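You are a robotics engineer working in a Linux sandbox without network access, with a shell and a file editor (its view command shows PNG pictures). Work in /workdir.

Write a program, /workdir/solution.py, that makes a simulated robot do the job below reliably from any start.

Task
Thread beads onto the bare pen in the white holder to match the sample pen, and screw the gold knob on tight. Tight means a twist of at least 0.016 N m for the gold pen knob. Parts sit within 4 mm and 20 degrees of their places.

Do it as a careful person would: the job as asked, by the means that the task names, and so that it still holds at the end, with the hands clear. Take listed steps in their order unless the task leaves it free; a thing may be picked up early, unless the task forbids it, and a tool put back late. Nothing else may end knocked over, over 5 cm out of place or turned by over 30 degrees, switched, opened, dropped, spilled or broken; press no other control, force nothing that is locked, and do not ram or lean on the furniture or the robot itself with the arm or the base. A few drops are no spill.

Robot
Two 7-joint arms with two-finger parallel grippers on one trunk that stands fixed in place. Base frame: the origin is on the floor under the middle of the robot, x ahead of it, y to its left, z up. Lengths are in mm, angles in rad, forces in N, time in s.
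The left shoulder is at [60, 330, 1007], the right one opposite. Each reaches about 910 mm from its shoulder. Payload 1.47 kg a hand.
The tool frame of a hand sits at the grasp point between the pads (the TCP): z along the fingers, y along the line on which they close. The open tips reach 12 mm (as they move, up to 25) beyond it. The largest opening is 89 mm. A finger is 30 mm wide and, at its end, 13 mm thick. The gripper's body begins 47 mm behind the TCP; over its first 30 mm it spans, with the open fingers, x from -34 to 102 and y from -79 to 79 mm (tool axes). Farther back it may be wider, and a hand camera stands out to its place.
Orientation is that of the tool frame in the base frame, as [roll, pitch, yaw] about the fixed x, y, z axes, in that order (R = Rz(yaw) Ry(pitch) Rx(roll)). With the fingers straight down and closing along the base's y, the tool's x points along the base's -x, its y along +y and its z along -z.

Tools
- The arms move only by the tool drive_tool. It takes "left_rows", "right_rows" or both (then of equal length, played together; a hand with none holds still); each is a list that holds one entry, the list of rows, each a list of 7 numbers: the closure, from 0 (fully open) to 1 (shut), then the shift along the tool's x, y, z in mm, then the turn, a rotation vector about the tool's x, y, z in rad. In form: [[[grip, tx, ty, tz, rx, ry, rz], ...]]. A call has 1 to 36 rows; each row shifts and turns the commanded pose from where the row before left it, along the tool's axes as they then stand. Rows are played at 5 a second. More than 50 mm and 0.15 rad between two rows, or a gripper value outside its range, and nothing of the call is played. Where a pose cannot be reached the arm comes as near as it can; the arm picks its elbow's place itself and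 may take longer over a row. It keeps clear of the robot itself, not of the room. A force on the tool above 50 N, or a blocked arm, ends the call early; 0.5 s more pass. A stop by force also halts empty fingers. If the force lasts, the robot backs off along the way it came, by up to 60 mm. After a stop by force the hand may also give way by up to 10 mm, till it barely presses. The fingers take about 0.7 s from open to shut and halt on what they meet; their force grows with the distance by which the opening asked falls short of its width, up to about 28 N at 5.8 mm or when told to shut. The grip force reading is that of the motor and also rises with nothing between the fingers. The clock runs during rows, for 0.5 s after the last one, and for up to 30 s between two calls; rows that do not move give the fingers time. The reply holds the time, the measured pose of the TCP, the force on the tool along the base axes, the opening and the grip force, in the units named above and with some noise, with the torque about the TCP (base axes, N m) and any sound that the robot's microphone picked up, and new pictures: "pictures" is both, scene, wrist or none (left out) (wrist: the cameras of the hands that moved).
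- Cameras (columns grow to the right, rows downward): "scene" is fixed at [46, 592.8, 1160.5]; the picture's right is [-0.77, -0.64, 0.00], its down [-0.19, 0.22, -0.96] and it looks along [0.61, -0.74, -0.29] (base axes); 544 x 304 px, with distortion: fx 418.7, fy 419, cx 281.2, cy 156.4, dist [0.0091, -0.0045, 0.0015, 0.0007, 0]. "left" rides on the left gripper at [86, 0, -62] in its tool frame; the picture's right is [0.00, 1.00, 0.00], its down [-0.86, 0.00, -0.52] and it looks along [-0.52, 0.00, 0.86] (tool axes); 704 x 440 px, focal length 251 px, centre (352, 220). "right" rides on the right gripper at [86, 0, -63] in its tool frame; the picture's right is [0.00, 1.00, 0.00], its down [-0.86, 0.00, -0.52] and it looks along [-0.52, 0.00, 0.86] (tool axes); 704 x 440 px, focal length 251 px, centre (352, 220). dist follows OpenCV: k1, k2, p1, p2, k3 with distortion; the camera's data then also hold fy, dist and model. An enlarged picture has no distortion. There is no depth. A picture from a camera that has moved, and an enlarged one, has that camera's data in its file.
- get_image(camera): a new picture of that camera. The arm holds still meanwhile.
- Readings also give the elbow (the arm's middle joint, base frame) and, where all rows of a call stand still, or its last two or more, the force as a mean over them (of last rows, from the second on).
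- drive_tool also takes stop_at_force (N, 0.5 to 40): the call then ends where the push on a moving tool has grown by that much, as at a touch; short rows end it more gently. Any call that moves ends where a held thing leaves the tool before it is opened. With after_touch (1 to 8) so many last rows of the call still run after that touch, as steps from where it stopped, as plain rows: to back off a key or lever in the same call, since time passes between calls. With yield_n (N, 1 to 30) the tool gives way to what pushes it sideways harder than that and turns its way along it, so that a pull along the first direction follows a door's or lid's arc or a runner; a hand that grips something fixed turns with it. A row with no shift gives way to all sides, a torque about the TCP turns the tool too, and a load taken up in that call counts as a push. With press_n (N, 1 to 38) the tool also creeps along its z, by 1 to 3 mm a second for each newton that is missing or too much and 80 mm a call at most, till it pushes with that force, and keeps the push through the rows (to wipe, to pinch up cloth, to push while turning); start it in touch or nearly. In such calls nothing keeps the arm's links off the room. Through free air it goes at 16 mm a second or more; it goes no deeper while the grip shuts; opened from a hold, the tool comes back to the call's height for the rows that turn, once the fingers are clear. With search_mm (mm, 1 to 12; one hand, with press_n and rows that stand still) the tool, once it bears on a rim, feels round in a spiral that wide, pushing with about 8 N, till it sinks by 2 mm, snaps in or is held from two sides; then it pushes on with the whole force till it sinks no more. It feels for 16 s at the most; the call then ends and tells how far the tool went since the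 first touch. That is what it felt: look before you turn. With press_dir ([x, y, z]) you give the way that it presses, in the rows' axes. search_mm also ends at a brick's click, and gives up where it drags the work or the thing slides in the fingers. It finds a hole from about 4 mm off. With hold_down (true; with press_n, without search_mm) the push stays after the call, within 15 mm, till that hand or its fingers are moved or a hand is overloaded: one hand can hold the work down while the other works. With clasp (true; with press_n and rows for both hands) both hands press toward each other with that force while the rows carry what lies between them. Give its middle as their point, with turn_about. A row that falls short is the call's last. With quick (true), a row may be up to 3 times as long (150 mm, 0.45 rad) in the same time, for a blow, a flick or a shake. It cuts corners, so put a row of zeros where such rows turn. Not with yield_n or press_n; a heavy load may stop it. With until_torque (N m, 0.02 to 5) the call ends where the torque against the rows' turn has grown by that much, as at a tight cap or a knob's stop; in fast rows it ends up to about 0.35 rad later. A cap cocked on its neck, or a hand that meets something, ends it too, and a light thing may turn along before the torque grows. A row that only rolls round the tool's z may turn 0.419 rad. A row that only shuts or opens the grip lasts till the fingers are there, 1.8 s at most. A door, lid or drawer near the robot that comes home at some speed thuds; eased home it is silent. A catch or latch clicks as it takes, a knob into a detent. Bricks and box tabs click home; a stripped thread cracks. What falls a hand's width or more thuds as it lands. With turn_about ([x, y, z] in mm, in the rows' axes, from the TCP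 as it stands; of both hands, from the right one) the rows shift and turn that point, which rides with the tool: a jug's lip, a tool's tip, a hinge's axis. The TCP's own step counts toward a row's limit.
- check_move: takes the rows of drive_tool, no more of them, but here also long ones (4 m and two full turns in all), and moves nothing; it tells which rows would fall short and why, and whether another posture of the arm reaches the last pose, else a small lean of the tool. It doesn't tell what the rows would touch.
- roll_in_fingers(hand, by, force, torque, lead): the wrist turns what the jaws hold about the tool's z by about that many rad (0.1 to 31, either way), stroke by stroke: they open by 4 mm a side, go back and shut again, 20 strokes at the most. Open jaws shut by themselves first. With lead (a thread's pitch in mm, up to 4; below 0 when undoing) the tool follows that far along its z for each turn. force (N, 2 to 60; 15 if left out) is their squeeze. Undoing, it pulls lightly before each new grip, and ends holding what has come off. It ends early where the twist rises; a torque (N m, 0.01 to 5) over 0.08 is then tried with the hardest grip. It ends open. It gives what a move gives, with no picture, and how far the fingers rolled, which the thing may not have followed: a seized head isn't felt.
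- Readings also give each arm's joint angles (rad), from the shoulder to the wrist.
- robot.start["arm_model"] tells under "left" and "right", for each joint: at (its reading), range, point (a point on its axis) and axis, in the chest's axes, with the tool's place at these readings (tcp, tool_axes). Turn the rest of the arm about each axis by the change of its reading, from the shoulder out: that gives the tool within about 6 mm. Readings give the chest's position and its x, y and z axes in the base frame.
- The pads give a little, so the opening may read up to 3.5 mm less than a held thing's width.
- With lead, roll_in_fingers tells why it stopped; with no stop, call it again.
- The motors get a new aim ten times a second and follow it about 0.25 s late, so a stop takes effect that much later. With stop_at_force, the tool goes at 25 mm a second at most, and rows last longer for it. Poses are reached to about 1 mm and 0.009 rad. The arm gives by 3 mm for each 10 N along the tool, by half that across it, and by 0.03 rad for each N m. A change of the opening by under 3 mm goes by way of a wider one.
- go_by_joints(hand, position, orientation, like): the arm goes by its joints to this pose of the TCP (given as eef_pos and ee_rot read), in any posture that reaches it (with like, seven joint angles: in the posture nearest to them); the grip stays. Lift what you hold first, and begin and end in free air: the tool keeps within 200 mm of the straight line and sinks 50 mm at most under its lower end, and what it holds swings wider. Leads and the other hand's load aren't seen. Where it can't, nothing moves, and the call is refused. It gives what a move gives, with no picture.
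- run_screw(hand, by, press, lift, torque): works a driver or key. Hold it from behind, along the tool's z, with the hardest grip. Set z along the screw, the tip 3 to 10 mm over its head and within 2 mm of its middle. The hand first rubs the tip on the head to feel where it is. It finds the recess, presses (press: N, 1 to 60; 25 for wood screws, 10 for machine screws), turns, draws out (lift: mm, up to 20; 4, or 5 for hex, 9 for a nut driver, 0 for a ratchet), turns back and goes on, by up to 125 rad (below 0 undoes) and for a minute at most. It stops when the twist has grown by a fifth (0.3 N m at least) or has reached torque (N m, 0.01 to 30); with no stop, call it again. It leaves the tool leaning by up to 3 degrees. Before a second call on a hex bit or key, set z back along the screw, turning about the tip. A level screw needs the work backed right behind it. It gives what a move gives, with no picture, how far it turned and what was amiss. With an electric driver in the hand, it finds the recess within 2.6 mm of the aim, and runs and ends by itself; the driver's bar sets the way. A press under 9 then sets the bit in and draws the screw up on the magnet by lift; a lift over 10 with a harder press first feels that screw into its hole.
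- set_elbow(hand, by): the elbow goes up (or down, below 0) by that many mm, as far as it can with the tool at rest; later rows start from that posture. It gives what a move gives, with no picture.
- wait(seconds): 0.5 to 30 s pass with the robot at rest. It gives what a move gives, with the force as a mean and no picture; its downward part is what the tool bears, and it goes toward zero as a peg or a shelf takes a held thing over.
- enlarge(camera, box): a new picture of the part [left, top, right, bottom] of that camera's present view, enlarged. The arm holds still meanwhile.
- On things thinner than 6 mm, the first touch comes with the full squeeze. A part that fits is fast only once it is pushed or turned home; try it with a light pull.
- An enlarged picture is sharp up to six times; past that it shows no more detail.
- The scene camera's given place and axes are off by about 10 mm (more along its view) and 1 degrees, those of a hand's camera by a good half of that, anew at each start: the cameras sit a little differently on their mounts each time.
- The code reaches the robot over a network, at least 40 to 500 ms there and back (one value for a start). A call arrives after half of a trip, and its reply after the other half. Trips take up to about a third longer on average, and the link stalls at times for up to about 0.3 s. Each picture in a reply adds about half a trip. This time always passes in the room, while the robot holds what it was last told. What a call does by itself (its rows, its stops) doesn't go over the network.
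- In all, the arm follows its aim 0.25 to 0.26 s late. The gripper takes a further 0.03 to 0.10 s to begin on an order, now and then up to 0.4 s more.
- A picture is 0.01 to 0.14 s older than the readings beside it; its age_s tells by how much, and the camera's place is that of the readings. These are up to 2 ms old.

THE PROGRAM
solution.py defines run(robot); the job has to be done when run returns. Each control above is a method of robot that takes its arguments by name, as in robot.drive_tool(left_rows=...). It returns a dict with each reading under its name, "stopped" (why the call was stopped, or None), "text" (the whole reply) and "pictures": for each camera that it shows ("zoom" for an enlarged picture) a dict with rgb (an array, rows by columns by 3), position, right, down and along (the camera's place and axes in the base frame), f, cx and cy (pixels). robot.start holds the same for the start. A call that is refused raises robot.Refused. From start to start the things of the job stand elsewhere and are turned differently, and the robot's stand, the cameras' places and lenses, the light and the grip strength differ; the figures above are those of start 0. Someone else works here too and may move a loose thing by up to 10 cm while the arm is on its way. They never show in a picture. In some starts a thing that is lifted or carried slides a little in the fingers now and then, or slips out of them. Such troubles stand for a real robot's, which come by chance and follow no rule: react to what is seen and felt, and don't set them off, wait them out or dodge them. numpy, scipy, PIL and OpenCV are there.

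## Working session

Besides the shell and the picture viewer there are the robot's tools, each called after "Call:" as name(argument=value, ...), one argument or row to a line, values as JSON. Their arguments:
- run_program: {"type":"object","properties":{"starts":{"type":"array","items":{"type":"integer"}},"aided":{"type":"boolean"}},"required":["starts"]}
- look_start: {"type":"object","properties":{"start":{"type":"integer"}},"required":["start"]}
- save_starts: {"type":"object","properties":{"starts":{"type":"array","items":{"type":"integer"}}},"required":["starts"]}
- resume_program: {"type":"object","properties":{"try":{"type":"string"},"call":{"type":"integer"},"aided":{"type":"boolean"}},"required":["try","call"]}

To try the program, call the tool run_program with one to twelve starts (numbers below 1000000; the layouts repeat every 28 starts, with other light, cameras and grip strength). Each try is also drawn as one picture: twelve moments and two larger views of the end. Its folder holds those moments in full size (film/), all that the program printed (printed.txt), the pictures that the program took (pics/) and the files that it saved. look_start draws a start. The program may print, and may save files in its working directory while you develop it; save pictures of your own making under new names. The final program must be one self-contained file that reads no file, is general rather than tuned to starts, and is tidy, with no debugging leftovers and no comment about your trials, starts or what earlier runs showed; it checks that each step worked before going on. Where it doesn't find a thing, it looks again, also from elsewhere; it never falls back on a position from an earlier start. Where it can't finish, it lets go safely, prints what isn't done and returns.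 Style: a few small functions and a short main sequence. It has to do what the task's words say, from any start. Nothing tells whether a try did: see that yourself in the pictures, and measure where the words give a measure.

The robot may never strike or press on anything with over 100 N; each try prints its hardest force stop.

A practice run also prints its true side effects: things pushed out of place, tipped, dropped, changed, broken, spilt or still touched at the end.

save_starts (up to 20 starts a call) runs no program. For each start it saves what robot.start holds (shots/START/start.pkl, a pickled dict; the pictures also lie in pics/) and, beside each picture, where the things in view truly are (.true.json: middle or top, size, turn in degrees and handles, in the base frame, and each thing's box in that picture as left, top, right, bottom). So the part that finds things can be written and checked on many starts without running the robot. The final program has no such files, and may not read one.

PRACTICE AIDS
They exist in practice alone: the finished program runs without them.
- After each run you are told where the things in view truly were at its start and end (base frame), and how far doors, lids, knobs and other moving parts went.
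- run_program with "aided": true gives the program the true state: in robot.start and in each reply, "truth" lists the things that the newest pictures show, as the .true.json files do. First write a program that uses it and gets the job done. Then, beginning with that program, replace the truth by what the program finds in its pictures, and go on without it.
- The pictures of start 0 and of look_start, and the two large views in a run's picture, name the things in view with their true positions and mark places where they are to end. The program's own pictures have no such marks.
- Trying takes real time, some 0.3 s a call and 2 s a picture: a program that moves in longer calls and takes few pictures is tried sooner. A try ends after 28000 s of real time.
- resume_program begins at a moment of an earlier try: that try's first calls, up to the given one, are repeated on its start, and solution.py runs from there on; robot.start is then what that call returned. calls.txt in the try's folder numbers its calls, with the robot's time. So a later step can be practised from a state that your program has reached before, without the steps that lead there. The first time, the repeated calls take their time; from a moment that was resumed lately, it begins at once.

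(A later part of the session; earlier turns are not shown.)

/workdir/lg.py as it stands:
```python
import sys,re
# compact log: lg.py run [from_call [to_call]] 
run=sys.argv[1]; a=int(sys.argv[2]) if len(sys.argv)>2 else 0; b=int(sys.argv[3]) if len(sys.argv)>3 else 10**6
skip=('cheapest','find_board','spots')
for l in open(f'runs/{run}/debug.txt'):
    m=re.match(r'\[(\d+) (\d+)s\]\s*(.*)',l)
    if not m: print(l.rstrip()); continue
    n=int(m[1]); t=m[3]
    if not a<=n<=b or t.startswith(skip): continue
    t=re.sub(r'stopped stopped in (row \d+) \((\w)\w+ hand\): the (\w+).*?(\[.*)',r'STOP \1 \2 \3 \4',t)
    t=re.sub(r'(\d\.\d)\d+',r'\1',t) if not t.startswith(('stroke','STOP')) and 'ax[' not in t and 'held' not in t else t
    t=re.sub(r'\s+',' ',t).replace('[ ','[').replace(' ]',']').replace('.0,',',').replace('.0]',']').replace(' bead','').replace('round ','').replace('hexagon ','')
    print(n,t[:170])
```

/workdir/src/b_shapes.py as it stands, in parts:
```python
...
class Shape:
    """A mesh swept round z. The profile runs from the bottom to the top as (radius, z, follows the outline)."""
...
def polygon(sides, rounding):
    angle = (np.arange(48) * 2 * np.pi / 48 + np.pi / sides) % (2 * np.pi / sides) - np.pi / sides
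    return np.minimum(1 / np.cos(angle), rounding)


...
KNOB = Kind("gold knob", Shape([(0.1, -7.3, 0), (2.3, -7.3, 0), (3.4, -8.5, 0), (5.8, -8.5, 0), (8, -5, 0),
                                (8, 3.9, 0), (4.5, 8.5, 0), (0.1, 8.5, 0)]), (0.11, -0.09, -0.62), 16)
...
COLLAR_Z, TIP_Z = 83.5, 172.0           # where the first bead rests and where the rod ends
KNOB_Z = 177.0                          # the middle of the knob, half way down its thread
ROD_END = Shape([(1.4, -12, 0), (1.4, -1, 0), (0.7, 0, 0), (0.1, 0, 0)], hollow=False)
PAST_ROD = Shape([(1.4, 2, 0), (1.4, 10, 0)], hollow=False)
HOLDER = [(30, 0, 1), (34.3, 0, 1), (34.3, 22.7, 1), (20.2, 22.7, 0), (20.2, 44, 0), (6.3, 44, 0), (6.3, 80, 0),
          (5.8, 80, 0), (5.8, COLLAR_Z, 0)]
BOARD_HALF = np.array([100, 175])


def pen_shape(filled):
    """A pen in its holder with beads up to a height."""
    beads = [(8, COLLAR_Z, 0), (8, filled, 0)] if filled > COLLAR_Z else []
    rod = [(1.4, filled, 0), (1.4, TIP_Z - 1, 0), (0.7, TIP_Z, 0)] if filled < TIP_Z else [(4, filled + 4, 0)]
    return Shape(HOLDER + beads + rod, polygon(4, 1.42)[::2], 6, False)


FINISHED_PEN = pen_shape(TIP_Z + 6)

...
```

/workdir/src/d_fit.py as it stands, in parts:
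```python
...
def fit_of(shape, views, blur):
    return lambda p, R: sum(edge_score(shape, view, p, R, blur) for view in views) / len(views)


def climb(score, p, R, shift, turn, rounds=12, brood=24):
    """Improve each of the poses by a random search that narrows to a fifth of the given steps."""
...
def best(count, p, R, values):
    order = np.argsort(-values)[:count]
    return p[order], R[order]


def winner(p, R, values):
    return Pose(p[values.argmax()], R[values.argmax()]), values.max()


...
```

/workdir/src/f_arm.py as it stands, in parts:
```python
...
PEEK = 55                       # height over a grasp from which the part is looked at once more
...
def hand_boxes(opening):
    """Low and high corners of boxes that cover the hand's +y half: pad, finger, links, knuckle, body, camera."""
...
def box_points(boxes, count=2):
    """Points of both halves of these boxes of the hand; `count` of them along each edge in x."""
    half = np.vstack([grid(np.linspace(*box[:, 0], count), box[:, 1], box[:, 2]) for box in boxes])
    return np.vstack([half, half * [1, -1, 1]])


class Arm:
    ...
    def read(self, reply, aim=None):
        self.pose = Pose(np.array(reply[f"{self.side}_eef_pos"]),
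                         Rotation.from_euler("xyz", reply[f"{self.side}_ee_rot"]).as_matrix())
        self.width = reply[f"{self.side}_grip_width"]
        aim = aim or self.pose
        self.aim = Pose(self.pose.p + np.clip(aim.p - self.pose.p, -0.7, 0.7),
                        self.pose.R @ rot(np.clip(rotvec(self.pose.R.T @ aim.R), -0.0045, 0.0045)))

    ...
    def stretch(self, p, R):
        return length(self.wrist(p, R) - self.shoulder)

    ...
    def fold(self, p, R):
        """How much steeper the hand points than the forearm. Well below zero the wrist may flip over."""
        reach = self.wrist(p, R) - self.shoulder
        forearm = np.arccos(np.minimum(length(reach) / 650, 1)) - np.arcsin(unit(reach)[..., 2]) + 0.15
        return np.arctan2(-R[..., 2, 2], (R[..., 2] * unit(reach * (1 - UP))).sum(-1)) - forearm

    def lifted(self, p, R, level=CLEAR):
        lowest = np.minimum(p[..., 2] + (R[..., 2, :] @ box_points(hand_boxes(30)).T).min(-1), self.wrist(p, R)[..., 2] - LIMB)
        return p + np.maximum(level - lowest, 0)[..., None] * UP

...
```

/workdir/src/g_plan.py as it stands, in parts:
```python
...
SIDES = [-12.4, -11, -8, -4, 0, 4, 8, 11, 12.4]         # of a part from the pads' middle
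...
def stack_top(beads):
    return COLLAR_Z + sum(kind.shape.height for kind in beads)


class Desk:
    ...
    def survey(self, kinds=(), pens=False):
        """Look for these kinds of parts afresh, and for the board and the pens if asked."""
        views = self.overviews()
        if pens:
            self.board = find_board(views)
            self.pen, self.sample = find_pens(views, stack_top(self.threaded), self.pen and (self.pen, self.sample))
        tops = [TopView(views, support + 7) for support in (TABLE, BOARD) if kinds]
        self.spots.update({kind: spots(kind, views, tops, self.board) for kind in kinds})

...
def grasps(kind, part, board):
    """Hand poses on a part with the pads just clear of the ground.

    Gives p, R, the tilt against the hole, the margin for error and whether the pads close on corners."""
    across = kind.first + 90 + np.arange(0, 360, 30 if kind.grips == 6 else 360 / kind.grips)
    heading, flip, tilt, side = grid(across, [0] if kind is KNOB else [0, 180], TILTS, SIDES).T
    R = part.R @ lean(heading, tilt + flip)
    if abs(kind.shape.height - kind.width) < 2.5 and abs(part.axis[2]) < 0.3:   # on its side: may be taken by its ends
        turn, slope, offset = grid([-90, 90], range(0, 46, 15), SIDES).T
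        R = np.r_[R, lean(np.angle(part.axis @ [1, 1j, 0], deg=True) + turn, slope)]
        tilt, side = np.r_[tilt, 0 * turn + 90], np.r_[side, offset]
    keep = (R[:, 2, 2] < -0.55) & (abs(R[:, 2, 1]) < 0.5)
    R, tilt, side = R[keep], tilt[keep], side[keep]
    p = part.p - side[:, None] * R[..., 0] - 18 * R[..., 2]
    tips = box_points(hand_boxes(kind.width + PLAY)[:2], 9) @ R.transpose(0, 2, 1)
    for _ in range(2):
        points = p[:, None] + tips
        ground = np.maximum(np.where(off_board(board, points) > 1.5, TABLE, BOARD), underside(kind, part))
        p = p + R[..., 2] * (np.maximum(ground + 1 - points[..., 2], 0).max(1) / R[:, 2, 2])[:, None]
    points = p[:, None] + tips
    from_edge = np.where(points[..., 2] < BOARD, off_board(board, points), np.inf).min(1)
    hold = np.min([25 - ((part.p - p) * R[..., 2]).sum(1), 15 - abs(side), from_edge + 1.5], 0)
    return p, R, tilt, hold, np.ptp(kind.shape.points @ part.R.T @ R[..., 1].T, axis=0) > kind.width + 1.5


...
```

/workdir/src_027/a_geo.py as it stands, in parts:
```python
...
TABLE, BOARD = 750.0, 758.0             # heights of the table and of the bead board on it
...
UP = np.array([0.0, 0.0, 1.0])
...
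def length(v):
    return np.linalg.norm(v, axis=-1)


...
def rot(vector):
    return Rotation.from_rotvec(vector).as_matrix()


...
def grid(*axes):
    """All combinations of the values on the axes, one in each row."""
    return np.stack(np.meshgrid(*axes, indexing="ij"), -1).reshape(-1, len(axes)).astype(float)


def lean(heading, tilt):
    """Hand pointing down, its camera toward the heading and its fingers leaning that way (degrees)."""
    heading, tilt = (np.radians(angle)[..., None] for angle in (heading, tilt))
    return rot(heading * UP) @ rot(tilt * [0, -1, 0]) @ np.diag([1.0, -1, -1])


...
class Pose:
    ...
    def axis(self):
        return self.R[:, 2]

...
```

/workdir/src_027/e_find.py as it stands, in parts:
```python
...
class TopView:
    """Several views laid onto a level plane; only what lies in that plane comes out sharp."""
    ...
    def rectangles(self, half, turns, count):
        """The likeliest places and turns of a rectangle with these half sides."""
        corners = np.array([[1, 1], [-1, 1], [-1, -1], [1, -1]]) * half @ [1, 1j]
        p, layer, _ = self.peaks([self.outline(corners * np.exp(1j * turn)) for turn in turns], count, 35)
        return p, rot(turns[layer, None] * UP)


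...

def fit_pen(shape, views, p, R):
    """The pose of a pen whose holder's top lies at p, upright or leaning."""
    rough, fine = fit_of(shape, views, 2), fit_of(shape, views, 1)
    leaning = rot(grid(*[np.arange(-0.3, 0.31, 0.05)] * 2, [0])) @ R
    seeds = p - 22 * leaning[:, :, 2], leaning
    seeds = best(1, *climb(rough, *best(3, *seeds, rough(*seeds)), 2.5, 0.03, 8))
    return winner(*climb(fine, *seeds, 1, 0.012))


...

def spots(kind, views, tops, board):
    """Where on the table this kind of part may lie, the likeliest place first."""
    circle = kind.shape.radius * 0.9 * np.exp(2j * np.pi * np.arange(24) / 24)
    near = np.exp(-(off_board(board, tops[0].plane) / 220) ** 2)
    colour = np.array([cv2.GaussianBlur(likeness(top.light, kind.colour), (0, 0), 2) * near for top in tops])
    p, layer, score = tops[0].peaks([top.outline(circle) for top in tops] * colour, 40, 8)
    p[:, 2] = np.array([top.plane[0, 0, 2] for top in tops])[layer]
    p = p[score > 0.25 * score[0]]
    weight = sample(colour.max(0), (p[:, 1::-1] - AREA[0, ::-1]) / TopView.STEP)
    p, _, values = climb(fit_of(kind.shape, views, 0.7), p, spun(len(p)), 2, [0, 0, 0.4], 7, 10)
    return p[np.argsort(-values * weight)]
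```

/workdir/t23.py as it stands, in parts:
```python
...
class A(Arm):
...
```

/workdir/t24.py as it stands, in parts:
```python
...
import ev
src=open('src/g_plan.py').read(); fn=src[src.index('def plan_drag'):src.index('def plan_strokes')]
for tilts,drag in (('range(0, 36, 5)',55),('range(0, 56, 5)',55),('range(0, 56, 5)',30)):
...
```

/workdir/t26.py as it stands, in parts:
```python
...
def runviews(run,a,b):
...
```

View /workdir/pics/m1.png

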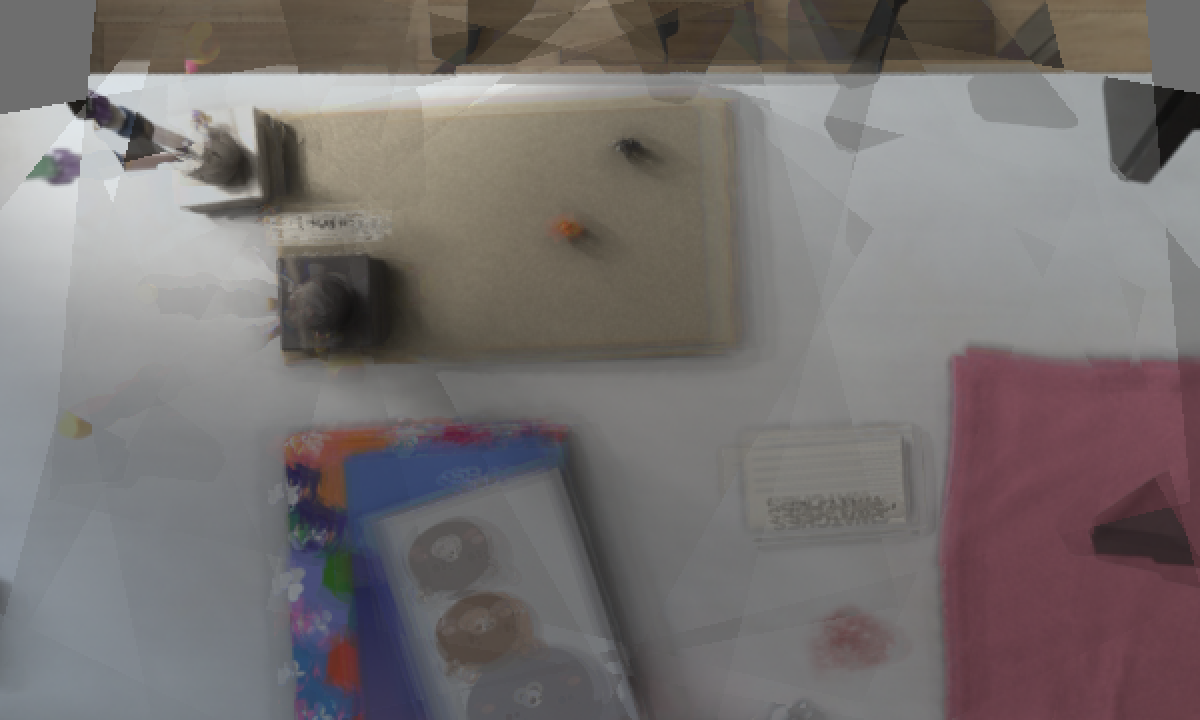

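```bash
cd /workdir && cat > t27.py <<'EOF'
from t26 import *
def upper(filled):
    beads = [(8, COLLAR_Z, 0), (8, filled, 0)] if filled > COLLAR_Z else []
    rod = [(1.4, filled, 0), (1.4, TIP_Z - 1, 0), (0.7, TIP_Z, 0)]
    return Shape(HOLDER[5:] + beads + rod, polygon(4, 1.42)[::2], 6, False)
jobs=[(r.split('/')[1],0,36,COLLAR_Z) for r in sorted(glob.glob('runs/03[12]_*'))]+[('032_start83',571,605,163.5),('032_start83',521,556,163.5),('032_start83',615,647,163.5)]
for run,a,b,f in jobs[int(sys.argv[1])::2]:
    try: vs=runviews(run,a,b)
    except AssertionError as e: print(run,e); continue
    top=TopView(vs,BOARD+20); p,R=top.rectangles((35,35),np.radians(np.arange(0,90,5)),8)
    o=[]
    for q,r in zip(p,R):
        pose,v=fit_pen(pen_shape(f),vs,q,r); u=fit_of(upper(f),vs,1)(pose.p[None],pose.R[None])[0]
        o.append(f'({q[0]:.0f},{q[1]:.0f}) {v:.0f}/{u:.0f}')
    print(run,' '.join(o),flush=True)
EOF
(python t27.py 0 > o0.txt &  python t27.py 1 > o1.txt; wait); cat o0.txt o1.txt
```

```text
031_start57 (612,-195) 260/91 (725,-213) 176/33 (612,-124) 91/10 (726,-144) 67/2 (887,-117) 63/5 (734,57) 86/0 (868,-54) 90/-0 (827,-160) 80/8
031_start59 (524,-124) 270/67 (634,-206) 176/26 (791,-114) 106/2 (772,-57) 104/8 (635,-136) 77/10 (509,-56) 77/20 (630,60) 96/1 (524,-222) 73/4
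031_start65 (648,-45) 310/106 (762,-94) 223/51 (650,26) 87/12 (644,-112) 78/9 (764,166) 81/-3 (876,-69) 64/10 (917,40) 70/-1 (644,165) 78/1
031_start67 (558,-34) 315/105 (611,-144) 192/26 (791,-64) 110/3 (772,-8) 98/1 (623,118) 91/-1 (629,-34) 82/11 (730,-112) 97/16 (502,117) 83/0
031_start73 (750,-88) 306/100 (761,-195) 180/33 (646,-194) 74/-2 (764,72) 86/-4 (642,68) 86/1 (912,-54) 77/7 (530,-418) 17/9 (874,-159) 53/6
031_start75 (762,-94) 216/45 (791,24) 290/96 (767,92) 67/3 (875,-68) 55/9 (764,166) 74/-2 (644,166) 99/1 (644,-98) 91/-3 (818,405) 38/3
032_start105 (762,-94) 226/50 (810,22) 299/101 (766,171) 74/-5 (876,-69) 50/14 (644,170) 88/4 (650,-94) 102/5 (916,50) 54/1 (482,-430) 13/4
032_start63 (647,-54) 324/108 (662,-146) 173/21 (839,-66) 95/4 (551,-146) 108/6 (821,-9) 98/4 (671,120) 88/6 (668,14) 88/21 (440,-338) 28/1
032_start69 (575,-165) 270/76 (608,-260) 150/33 (792,-164) 95/0 (772,-106) 106/6 (730,-212) 88/22 (850,-142) 62/6 (500,-260) 46/2 (632,10) 98/6
032_start79 (622,-3) 313/99 (620,-93) 180/23 (791,-15) 108/1 (678,404) 42/-1 (772,42) 93/-1 (630,68) 72/13 (641,171) 77/-5 (509,-90) 98/3
032_start81 (551,-236) 229/90 (653,-210) 170/22 (839,-116) 84/3 (438,-348) 29/-0 (660,-141) 68/2 (820,-57) 98/5 (686,56) 98/2 (778,-162) 84/13
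032_start83 (606,-207) 178/28 (488,-264) 141/54 (791,-116) 98/3 (497,-196) 76/8 (606,63) 110/6 (772,-56) 99/7 (611,-136) 68/14 (730,-160) 89/13
032_start83 (606,-207) 195/62 (498,-220) 67/6 (497,-291) 97/33 (791,-116) 95/8 (606,64) 95/-7 (772,-56) 94/3 (611,-136) 62/5 (730,-160) 89/6
032_start83 (606,-207) 203/62 (791,-116) 94/7 (498,-220) 70/4 (497,-291) 102/33 (606,63) 97/-8 (772,-56) 100/4 (611,-135) 64/3 (731,-164) 94/10
031_start58 (644,-90) 310/97 (695,-200) 166/31 (887,-117) 65/5 (868,-57) 95/-1 (644,-20) 63/14 (706,70) 96/-7 (584,-200) 77/-2 (827,-162) 75/10
031_start64 (702,-114) 213/33 (605,-152) 237/82 (708,-44) 78/6 (714,152) 74/-2 (870,42) 80/2 (593,-81) 87/7 (593,152) 86/2 (485,-418) 16/7
031_start66 (664,-96) 200/31 (713,20) 356/161 (840,-18) 102/3 (821,39) 87/1 (552,-99) 86/4 (726,402) 49/-0 (672,166) 69/0 (779,-64) 109/4
031_start72 (682,62) 299/99 (664,-45) 202/29 (840,34) 92/2 (671,218) 68/-0 (822,90) 76/2 (556,-48) 95/3 (887,-375) 37/0 (670,128) 63/9
031_start74 (676,-105) 293/92 (670,-198) 164/32 (840,-117) 82/4 (818,-54) 93/3 (674,72) 78/4 (674,-34) 72/14 (442,-346) 25/3 (560,-202) 73/1
031_start77 (762,-94) 214/46 (810,21) 274/84 (875,-69) 50/6 (764,170) 71/-4 (916,44) 55/2 (646,-99) 89/7 (642,168) 74/-4 (472,-432) 11/5
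032_start62 (676,8) 316/118 (678,-94) 193/28 (840,-20) 77/-0 (672,80) 76/17 (725,406) 47/-1 (820,45) 92/3 (888,-410) 20/-0 (686,171) 75/-6
032_start68 (616,-86) 324/106 (712,-195) 169/34 (712,-126) 77/-2 (887,-117) 68/2 (485,-418) 23/6 (719,75) 83/-10 (866,-54) 90/-0 (598,70) 89/2
032_start71 (668,-196) 172/27 (608,-308) 181/55 (839,-116) 87/4 (820,-57) 93/2 (676,69) 85/0 (776,-160) 84/11 (556,-195) 80/6 (726,309) 68/1
032_start80 (700,-88) 274/92 (662,-195) 169/26 (839,-114) 83/4 (818,-56) 90/4 (670,72) 94/-5 (551,-195) 77/4 (548,69) 95/5 (778,-164) 85/7
032_start82 (512,-165) 245/70 (652,-212) 175/25 (839,-116) 88/3 (656,-142) 73/7 (820,-58) 100/3 (674,56) 89/-5 (554,60) 97/-0 (778,-160) 85/11
032_start93 (648,-45) 321/120 (762,-94) 210/49 (646,26) 102/14 (758,-26) 73/3 (644,-112) 82/10 (764,166) 71/-5 (875,-69) 52/6 (917,42) 69/3
032_start83 (606,-206) 202/61 (494,-264) 116/39 (791,-116) 104/7 (498,-200) 70/12 (606,63) 90/-8 (772,-56) 99/3 (611,-136) 63/7 (479,432) 9/3
```

```bash
cd /workdir && python lg.py 032_start93 135 300 | grep -v posture | head -50; echo; python lg.py 031_start77 0 900 | grep -v posture | grep -B8 -A25 thud | head -70
```

```text
138 beads_on -> blu whi pur 
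143 locate green cube 9.6 0.8 3.9
143 locate -> [762.92 269.55 755.68] ax[0.02 -0.01 -1.] 
143 at_rest -> [762.52 269.55 756.5] ax[0. -0. -1.] 
143 plan green cube 0 cost 6.26 tilt 25.00 hold 4.00 held [-11. -0. 20.73] roll -0.64
148 locate green cube 7.4 0.8 3.2
148 locate -> [762.2 269.04 756.22] ax[0. -0.03 -1.] 
148 at_rest -> [762.26 269. 756.5] ax[0. -0. -1.] 
148 plan green cube 0 cost 6.26 tilt 25.00 hold 4.00 held [-11. 0. 20.73] roll -0.64
151 width left 8 -> 13.2 14.5 [0.5 -0.5 0.4] at [763.2 268.2 780.1]
152 STOP row 8 l held [0.4 -0.7 0.9] [0.03 0.01 0.]
152 text ['heard: thud']
160 locate green cube 0.1 0.1 0.0
160 locate -> None 
160 SURVEY {}
199 locate green cube 8.7 0.9 4.1
199 locate -> [906.57 183.85 761.47] ax[0.94 0.33 0.05] 
199 at_rest -> [908.94 183.87 756.76] ax[0.94 0.33 0.] 
199 plan green cube 0 cost inf tilt 35.00 hold -31.51 held [-12.4 0. 56.51] roll 0.36
203 END

191 locate -> [713.41 267.49 757.78] ax[-0.05 0.01 1.] 
191 at_rest -> [714.03 267.48 756.5] ax[-0. 0. 1.] 
191 plan green cube 0 cost 12.76 tilt 40.00 hold 3.89 held [-11. -0. 21.11] roll 0.15
196 locate green cube 7.9 0.8 3.5
196 locate -> [713.83 267.48 756.73] ax[-0.05 -0.05 -1.] 
196 at_rest -> [713.82 267.48 756.5] ax[-0. -0. 1.] 
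196 plan green cube 0 cost 12.78 tilt 40.00 hold 3.89 held [-11. -0. 21.11] roll 0.15
199 width left 8 -> 13.4 16.6 [0.7 0.2 -0.8] at [709.4 266.7 779.2]
200 text ['heard: thud']
208 locate green cube 0.2 0.1 0.0
208 locate -> None 
208 SURVEY {}
247 locate green cube 8.9 0.9 4.2
247 locate -> [863.3 268.2 757.14] ax[-0.04 0.01 1.] 
247 at_rest -> [863.61 268.2 756.5] ax[0. -0. -1.] 
247 plan green cube 0 cost 13.21 tilt 45.00 hold 3.85 held [-11. 0. 21.15] roll 0.10
252 locate green cube 7.8 0.7 3.7
252 locate -> [862.5 268.13 756.93] ax[-0.04 0.08 1.] 
252 at_rest -> [862.48 268.12 756.5] ax[-0. 0. 1.] 
252 plan green cube 0 cost 13.20 tilt 45.00 hold 3.85 held [-11. -0. 21.15] roll 0.10
254 STOP row 9 l force [1. -0.8 0.7] [0.04 0.01 -0.03]
256 width left 8 -> 12.7 14.2 [0.1 -0.7 0.7] at [855.3 268.8 780.1]
263 rod_tip 6.8
263 rod_tip -> [813.2 21.3 929.8] 
265 follow green cube 7.2 19.9 24.9
265 follow -> [810.8 21.87 943.36] ax[-0.36 0.16 0.92] 
265 held [-11.6 0. 21.76] [0.71 -0. -0.71] seen [-13.43 0.76 19.97] [0.34 -0.01 -0.94]
266 text ['left hand out of reach, approached as far as the arm can: row 3 (row 3: the arm is stretched; short by 4.0 mm and 0.0 rad)']
266 OFF left [-7.0 2.0 0.1] 0.1
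267 text ['left hand out of reach, approached as far as the arm can: row 1 (row 1: the arm is stretched; short by 4.0 mm and 0.0 rad)']
267 OFF left [-5.5 1.6 33.1] 0.1
267 depth -4.9 28.0
268 text ['left hand out of reach, approached as far as the arm can: row 1 (row 1: the arm is stretched; short by 3.0 mm and 0.0 rad)']
268 OFF left [-6.6 1.7 -2.8] 0.1
--
291 STOP row 9 l force [0.9 -0.5 0.5] [0.03 0.04 -0.02]
291 depth 0.2 28.0
299 rod_tip 6.6
299 rod_tip -> [813.2 21.4 929.6] 
301 follow green cube 7.2 11.9 17.9
301 follow -> [808.63 21.53 945.3] ax[0.03 -0.01 1.] 
301 held [-11.6 0. 21.76] [0.71 -0. -0.71] seen [-15.21 0.62 17.82] [0.71 -0. -0.71]
303 depth 28.4 28.0
304 text ['heard: thud']
310 beads_on -> blu whi pur 
315 beads_on -> blu whi pur 
320 beads_on -> blu whi pur 
325 beads_on -> blu whi pur 
330 locate green cube 3.6 0.1 0.8
330 locate -> None 
330 SURVEY {}
367 locate green cube 10.2 0.8 4.8
367 locate -> [880.02 -24.19 768.78] ax[0.01 -0.01 -1.] 
367 at_rest -> [885.11 -21.41 756.5] ax[0. -0. -1.] 
367 plan green cube 0 cost inf tilt -20.00 hold -4.05 held [-12.4 -0. 29.05] roll -0.29
370 END
```

View /workdir/runs/032_start93/film.png

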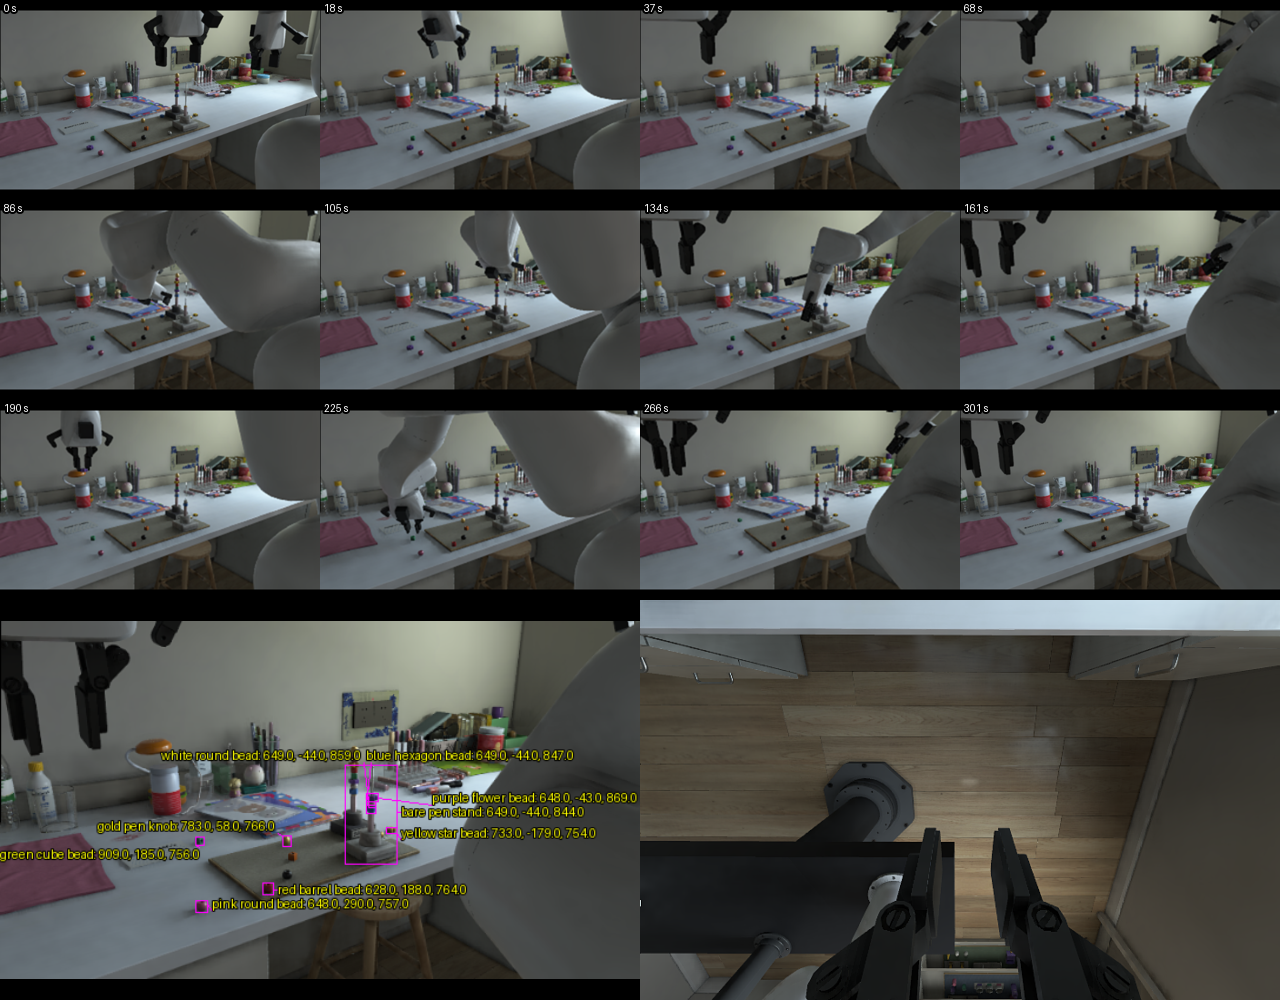

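```bash
cd /workdir && python - <<'EOF'
import glob,re
for f in sorted(glob.glob('runs/0[23]*/debug.txt')):
    L=open(f).read().split('\n')
    plan=None
    for i,l in enumerate(L):
        if '] plan ' in l: plan=l
        if 'at_rest' in l: rest=l
        if 'thud' in l or 'the held' in l:
            if 'thud' in l and 'the held' in L[i-1]: continue
            nxt=[x for x in L[i:] if 'at_rest' in x][:1]
            c=lambda s: re.sub(r'\s+',' ',re.sub(r'(\d\.\d)\d+',r'\1',s))
            w=[x for x in L[:i] if 'width' in x][-1]
            print(f.split('/')[1],l[:12],'| grip',w[:5],c(plan)[10:].replace('plan','')[:110],'| from',c(rest).split('->')[1][:42],'| to',c(nxt[0]).split('->')[1][:42] if nxt else None, '| prev', c(L[i-1])[:60])
EOF
```

```text
022_start10 [45 104s]    | grip [44 1 lan blue hexagon bead 0 cost 13.4 tilt 45.0 hold 2.5 held [-11. -0. 22.4] roll 1.0 | from  [696.5 183.3 763.5 ] ax[ 0. -0. -1.] TRUE | to  [695.1 186.6 763.5 ] ax[-0. -0. 1.] TRUE  | prev [44 101s] width left 11 -> 15.7 9.8 [ 0.6 -0.6 -0.5] at [690
022_start10 [94 175s]    | grip [59 1  blue hexagon bead 0 cost 12.6 tilt 45.0 hold 2.5 held [-11. 0. 22.4] roll -0.2 | from  [696.3 187.1 763.5 ] ax[-0. -0. 1.] TRUE  | to  [596.6 111.5 763.5 ] ax[ 0. -0. -1.] TRUE | prev [86 162s] SURVEY
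022_start14 [185 305s]   | grip [183    yellow star bead 0 cost 6.4 tilt 0.0 hold 3.9 held [-11. -0. 21.0] roll -0.2 | from  [515.5 45.2 762.5 ] ax[-0. 0. 1.] TRUE [5 | to  [531.9 49.7 762.5 ] ax[-0. 0. -1.] TRUE [ | prev [183 300s] width left 15.5 -> 20.4 10.1 [-0.3 -0.3 3.1] at [
022_start14 [186 306s]   | grip [183    yellow star bead 0 cost 6.4 tilt 0.0 hold 3.9 held [-11. -0. 21.0] roll -0.2 | from  [515.5 45.2 762.5 ] ax[-0. 0. 1.] TRUE [5 | to  [531.9 49.7 762.5 ] ax[-0. 0. -1.] TRUE [ | prev [185 305s] text ['heard: thud']
022_start14 [272 438s]   | grip [271    pink round bead 0 cost 1.5 tilt 5.0 hold 5.5 held [-8. 0. 19.4] roll 0.1 | from  [695.9 277. 757. ] ax[0. 0. 1.] TRUE [694 | to  [716.1 275.6 758.5] ax[-0.8 0.0 0.5] TRUE | prev [271 436s] width left 11 -> 15.9 9.4 [-0.5 -0.4 2.7] at [703
022_start27 [235 459s]   | grip [192    red barrel bead 0 cost 6.2 tilt 25.0 hold 4.0 held [-11. -0. 20.7] roll -0.0 | from  [ 495.3 -174.4 764.5 ] ax[ 0. -0. 1.] TRU | to  [782.1 -55.3 757.2] ax[0.8 0.4 0. ] TRUE  | prev [234 458s] depth 27.3 28.0
023_start0 [428 722s]   | grip [278    gold knob 0 cost 10.4 tilt 65.0 hold 4.6 held [ 8. -0. 20.3] roll -2.3 | from  [ 550.4 -137.4 758. ] ax[-1. 0.0 0. ] TRU | to None | prev [427 721s] REFUSED go_by_joints it found no way there; nothi
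023_start10 [518 829s]   | grip [517    gold knob 0 cost 7.9 tilt 45.0 hold 4.0 held [-11. 0. 18.2] roll 0.6 | from  [594.7 -96.5 766.5 ] ax[0. 0. 1.] TRUE [5 | to None | prev [517 825s] width left 11 -> 13.0 2.9 [0.2 0.5 1.5] at [752.4
023_start10 [523 838s]   | grip [522    gold knob 0 cost 7.9 tilt 45.0 hold 4.0 held [-11. 0. 18.2] roll 0.6 | from  [594.7 -96.5 766.5 ] ax[0. 0. 1.] TRUE [5 | to None | prev [522 835s] width left 11 -> 13.3 3.2 [0.2 0.9 1. ] at [752.8
027_start10 [179 264s]   | grip [178    red barrel bead 0 cost 7.8 tilt 45.0 hold 3.8 held [-11. 0. 21.1] roll 0.0 | from  [555.6 2.2 764.5 ] ax[-0. -0. 1.] TRUE [5 | to  [529.3 27.4 764.5 ] ax[-0. 0. -1.] TRUE [ | prev [178 261s] width left 9 -> 13.6 10.2 [-0.1 1. 0.7] at [549.1
027_start10 [236 342s]   | grip [234    red barrel bead 0 cost 7.9 tilt 45.0 hold 3.8 held [-11. -0. 21.1] roll 0.0 | from  [528.4 29.2 764.5 ] ax[-0. -0. 1.] TRUE [ | to None | prev [235 340s] REFUSED go_by_joints it found no way there; nothi
027_start17 [225 347s]   | grip [221    yellow star bead 1 cost 22.4 tilt 0.0 hold 3.9 held [11. -0. 21.0] roll -0.1 | from  [597.4 -66.6 754.5 ] ax[-0. 0. -1.] TRUE  | to  [ 653.9 -197.6 762.5 ] ax[ 0. -0. -1.] TR | prev [221 340s] cheapest 17.1 0
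027_start17 [322 495s]   | grip [320    pink round bead 0 cost 8.0 tilt 45.0 hold 4.0 held [-11. 0. 20.3] roll 0.0 | from  [694.5 197.6 757. ] ax[-0. 0. 1.] TRUE [6 | to None | prev [321 491s] REFUSED go_by_joints it found no way there; nothi
027_start21 [148 280s]   | grip [146    green cube bead 0 cost 8.9 tilt 45.0 hold 3.8 held [-11. -0. 21.1] roll 0.1 | from  [713.7 268.3 756.5 ] ax[ 0. -0. -1.] TRUE | to None | prev [147 272s] REFUSED go_by_joints it found no way there; nothi
027_start4 [267 393s]   | grip [265    yellow star bead 0 cost 9.1 tilt 15.0 hold 2.9 held [-11. 0. 22.0] roll 0.0 | from  [531.3 -10.4 754.5 ] ax[-0. 0. 1.] TRUE [ | to  [622.0 159.6 762.5 ] ax[ 0. -0. -1.] TRUE | prev [265 389s] width left 15.5 -> 20.8 14.3 [-0.7 0.4 0.6] at [5
031_start64 [213 353s]   | grip [212    yellow star bead 0 cost 11.2 tilt 30.0 hold 2.6 held [-12.4 -0. 22.0] roll -0.1 | from  [701.8 -36.8 762.5 ] ax[ 0. 0. -1.]  | to  [706.1 -34.2 762.5 ] ax[ 0. -0. -1.]  | prev [212 350s] width left 15.5 -> 20.2 9.9 [ 0.4 -0.9 -0.4] at [
031_start66 [147 272s]   | grip [146    green cube bead 0 cost 9.0 tilt 45.0 hold 3.8 held [-11. 0. 21.1] roll 1.2 | from  [663.0 257.5 756.5 ] ax[ 0. -0. -1.]  | to  [588.2 170.4 764.6] ax[0.6 0.7 0. ]  | prev [146 270s] width left 8 -> 12.7 14.7 [ 0.7 -0.3 0.4] at [658
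031_start77 [200 313s]   | grip [199    green cube bead 0 cost 12.7 tilt 40.0 hold 3.8 held [-11. -0. 21.1] roll 0.1 | from  [713.8 267.4 756.5 ] ax[-0. -0. 1.]  | to  [863.6 268.2 756.5 ] ax[ 0. -0. -1.]  | prev [199 310s] width left 8 -> 13.4 16.6 [ 0.7 0.2 -0.8] at [709
031_start77 [304 455s]   | grip [256    green cube bead 0 cost 13.2 tilt 45.0 hold 3.8 held [-11. -0. 21.1] roll 0.1 | from  [862.4 268.1 756.5 ] ax[-0. 0. 1.]  | to  [885.1 -21.4 756.5 ] ax[ 0. -0. -1.]  | prev [303 454s] depth 28.4 28.0
032_start71 [86 159s]    | grip [84 1  white round bead 0 cost 20.0 tilt 65.0 hold 3.1 held [-11. -0. 21.8] roll -2.2 | from  [ 507.5 -184.1 757.4] ax[-0.8 0. 0.4]  | to  [ 576.9 -194.0 764. ] ax[-0. 0. -1.]  | prev [84 153s] width left 9 -> 14.4 16.4 [-0.6 -0.8 -0.3] at [ 49
032_start71 [233 386s]   | grip [232    red barrel bead 1 cost 5.6 tilt 10.0 hold 4.4 held [-8. -0. 20.5] roll 0.0 | from  [634.5 41.3 764.5 ] ax[-0. 0. 1.]  | to  [639.2 40.5 764.5 ] ax[ 0. 0. -1.]  | prev [232 384s] width right 9 -> 14.0 16.2 [-0.7 0.4 0.1] at [637
032_start71 [251 415s]   | grip [250    red barrel bead 1 cost 6.4 tilt 20.0 hold 4.0 held [-11. 0. 20.5] roll -0.7 | from  [639.3 41.0 764.5 ] ax[ 0. -0. -1.]  | to  [607.6 58.5 764.5 ] ax[ 0. -0. -1.]  | prev [250 412s] width right 9 -> 14.1 15.5 [-0.3 -0.5 -0.7] at [6
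032_start71 [308 509s]   | grip [306    red barrel bead 1 cost 6.1 tilt 10.0 hold 4.4 held [-8. -0. 20.5] roll 0.7 | from  [607.2 58.8 764.5 ] ax[ 0. 0. -1.]  | to  [ 616.4 -147.6 765.3 ] ax[-0.9 -0.3 -0. ] | prev [306 503s] width right 9 -> 13.3 16.6 [0. 0.7 0.6] at [609.6
032_start71 [310 511s]   | grip [306    red barrel bead 1 cost 6.1 tilt 10.0 hold 4.4 held [-8. -0. 20.5] roll 0.7 | from  [607.2 58.8 764.5 ] ax[ 0. 0. -1.]  | to  [ 616.4 -147.6 765.3 ] ax[-0.9 -0.3 -0. ] | prev [308 509s] text ['heard: thud']
032_start80 [147 268s]   | grip [145    green cube bead 1 cost 8.3 tilt 35.0 hold 3.9 held [-11. 0. 21.0] roll 0.9 | from  [607.1 169.1 756.5 ] ax[ 0. 0. -1.]  | to  [493.9 160.8 756.5 ] ax[ 0. -0. -1.]  | prev [145 263s] width right 8 -> 13.1 15.1 [-0.2 0.1 0.7] at [607
032_start80 [264 460s]   | grip [263    yellow star bead 1 cost 9.1 tilt 15.0 hold 2.9 held [-11. 0. 22.0] roll 0.4 | from  [ 655.2 -276.6 754.5 ] ax[-0. -0. 1.]  | to  [ 652.7 -279.4 754.5 ] ax[-0. -0. 1.]  | prev [263 458s] width right 15.5 -> 20.4 11.1 [ 0.3 -0.6 0.6] at 
032_start93 [152 231s]   | grip [151    green cube bead 0 cost 6.2 tilt 25.0 hold 4.0 held [-11. 0. 20.7] roll -0.6 | from  [762.2 269. 756.5 ] ax[ 0. -0. -1.]  | to  [908.9 183.8 756.7] ax[0.9 0.3 0. ]  | prev [151 228s] width left 8 -> 13.2 14.5 [ 0.5 -0.5 0.4] at [763
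```

```bash
cd /workdir && cat > t28.py <<'EOF'
from t23 import *
a=A('left')
for tilt in (35,45,50,55,60):
    R=lean(0,tilt); o=[]
    for x in (880,900,920,940):
        p=np.array([x-8,330,779.]) ; o.append((x-60,round(a.stretch(p,R)),round(a.stretch(a.lifted(p,R),R)),round(a.stretch(p+PEEK*UP,R)),round(a.fold(p,R),2)))
    print(tilt,o, (p[2]+(R[2]@box_points(hand_boxes(25)[2:]).T).min()).round())
EOF
python t28.py
```

```text
35 [(820, 612, 622, 608, np.float64(0.35)), (840, 632, 642, 628, np.float64(0.46)), (860, 652, 661, 648, np.float64(0.7)), (880, 672, 681, 668, np.float64(0.71))] 783.0
45 [(820, 593, 591, 586, np.float64(0.03)), (840, 613, 611, 606, np.float64(0.12)), (860, 633, 631, 626, np.float64(0.23)), (880, 652, 650, 646, np.float64(0.47))] 780.0
50 [(820, 588, 579, 578, np.float64(-0.11)), (840, 607, 598, 598, np.float64(-0.03)), (860, 627, 618, 618, np.float64(0.08)), (880, 647, 638, 638, np.float64(0.25))] 778.0
55 [(820, 585, 568, 574, np.float64(-0.25)), (840, 605, 588, 594, np.float64(-0.16)), (860, 624, 608, 613, np.float64(-0.06)), (880, 643, 628, 633, np.float64(0.09))] 776.0
60 [(820, 585, 561, 572, np.float64(-0.37)), (840, 605, 581, 591, np.float64(-0.29)), (860, 624, 601, 611, np.float64(-0.19)), (880, 643, 621, 631, np.float64(-0.04))] 770.0
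```

```bash
cd /workdir && cp -r src src_032 && python - <<'EOF'
import re
def sub(f,a,b):
    s=open(f).read(); assert s.count(a)==1,(f,a,s.count(a)); open(f,'w').write(s.replace(a,b))
sub('src/b_shapes.py','''HOLDER = [(30, 0, 1), (34.3, 0, 1), (34.3, 22.7, 1), (20.2, 22.7, 0), (20.2, 44, 0), (6.3, 44, 0), (6.3, 80, 0),
          (5.8, 80, 0), (5.8, COLLAR_Z, 0)]
''','''HOLDER = [(30, 0, 1), (34.3, 0, 1), (34.3, 22.7, 1), (20.2, 22.7, 0), (20.2, 44, 0)]
BARREL = [(6.3, 44, 0), (6.3, 80, 0), (5.8, 80, 0), (5.8, COLLAR_Z, 0)]
''')
sub('src/b_shapes.py','''def pen_shape(filled):
    """A pen in its holder with beads up to a height."""''','''def pen_shape(filled, holder=True):
    """A pen with beads up to a height, with or without its holder."""''')
sub('src/b_shapes.py','Shape(HOLDER + beads + rod,','Shape(HOLDER * holder + BARREL + beads + rod,')
s=open('src/e_find.py').read(); a=s.index('def fit_pen'); b=s.index('def spots')
open('src/e_find.py','w').write(s[:a]+'''def fit_pen(filled, views, p, R):
    """The pose of a pen whose holder's top lies at p, upright or leaning, and how well the views bear it out."""
    rough, fine = (fit_of(pen_shape(filled), views, blur) for blur in (2, 1))
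    leaning = rot(grid(*[np.arange(-0.3, 0.31, 0.05)] * 2, [0])) @ R
    seeds = p - 22 * leaning[:, :, 2], leaning
    seeds = best(1, *climb(rough, *best(3, *seeds, rough(*seeds)), 2.5, 0.03, 8))
    p, R, values = climb(fine, *seeds, 1, 0.012)
    return winner(p, R, values + 3 * fit_of(pen_shape(filled, holder=False), views, 1)(p, R))


def find_pens(views, filled):
    """The pen in the white holder, with beads up to a height, and the sample pen in the dark one."""
    top = TopView(views, BOARD + 20)
    p, R = top.rectangles((35, 35), np.radians(np.arange(0, 90, 5)), 7)
    poses, values = zip(*[fit_pen(filled, views, *place) for place in zip(p, R)])
    dark, white = sorted(np.argsort(values)[-2:],
                         key=lambda i: np.median(top.light[length((top.plane - p[i])[..., :2]) < 33]))
    return poses[white], fit_pen(FULL, views, p[dark], R[dark])[0]


'''+s[b:])
sub('src/b_shapes.py','FINISHED_PEN = pen_shape(TIP_Z + 6)','FINISHED_PEN = pen_shape(FULL)')
sub('src/b_shapes.py','''KNOB_Z = 177.0                          # the middle of the knob, half way down its thread
''','''KNOB_Z = 177.0                          # the middle of the knob, half way down its thread
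FULL = 178.0                            # how high beads and knob fill a finished pen
''')
sub('src/g_plan.py','find_pens(views, stack_top(self.threaded), self.pen and (self.pen, self.sample))','find_pens(views, stack_top(self.threaded))')
sub('src/g_plan.py','''    if abs(kind.shape.height - kind.width) < 2.5 and abs(part.axis[2]) < 0.3:   # on its side: may be taken by its ends
        turn, slope, offset = grid([-90, 90], range(0, 46, 15), SIDES).T
        R = np.r_[R, lean(np.angle(part.axis @ [1, 1j, 0], deg=True) + turn, slope)]
        tilt, side = np.r_[tilt, 0 * turn + 90], np.r_[side, offset]
''','''    if kind is not KNOB and abs(kind.shape.height - kind.width) < 2.5:      # it fits the pads whichever way it lies
        turn, slope, offset = grid(range(0, 360, 10), [0, 15, 30, 45, 55], SIDES).T
        R = np.r_[R, lean(np.angle(part.axis @ [1, 1j, 0], deg=True) + turn, slope)]
        tilt, side = np.r_[tilt, 0 * turn + 90], np.r_[side, offset]
''')
EOF
sed -n '/^def grasps/,/^def cheapest/p' src/g_plan.py
```

```text
def grasps(kind, part, board):
    """Hand poses on a part with the pads just clear of the ground.

    Gives p, R, the tilt against the hole, the margin for error and whether the pads close on corners."""
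    across = kind.first + 90 + np.arange(0, 360, 30 if kind.grips == 6 else 360 / kind.grips)
    heading, flip, tilt, side = grid(across, [0] if kind is KNOB else [0, 180], TILTS, SIDES).T
    R = part.R @ lean(heading, tilt + flip)
    if kind is not KNOB and abs(kind.shape.height - kind.width) < 2.5:      # it fits the pads whichever way it lies
        turn, slope, offset = grid(range(0, 360, 10), [0, 15, 30, 45, 55], SIDES).T
        R = np.r_[R, lean(np.angle(part.axis @ [1, 1j, 0], deg=True) + turn, slope)]
        tilt, side = np.r_[tilt, 0 * turn + 90], np.r_[side, offset]
    keep = (R[:, 2, 2] < -0.55) & (abs(R[:, 2, 1]) < 0.5)
    R, tilt, side = R[keep], tilt[keep], side[keep]
    p = part.p - side[:, None] * R[..., 0] - 18 * R[..., 2]
    tips = box_points(hand_boxes(kind.width + PLAY)[:2], 9) @ R.transpose(0, 2, 1)
    for _ in range(2):
        points = p[:, None] + tips
        ground = np.maximum(np.where(off_board(board, points) > 1.5, TABLE, BOARD), underside(kind, part))
        p = p + R[..., 2] * (np.maximum(ground + 1 - points[..., 2], 0).max(1) / R[:, 2, 2])[:, None]
    points = p[:, None] + tips
    from_edge = np.where(points[..., 2] < BOARD, off_board(board, points), np.inf).min(1)
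    hold = np.min([25 - ((part.p - p) * R[..., 2]).sum(1), 15 - abs(side), from_edge + 1.5], 0)
    return p, R, tilt, hold, np.ptp(kind.shape.points @ part.R.T @ R[..., 1].T, axis=0) > kind.width + 1.5


def cheapest(arms, costs, p, R):
```

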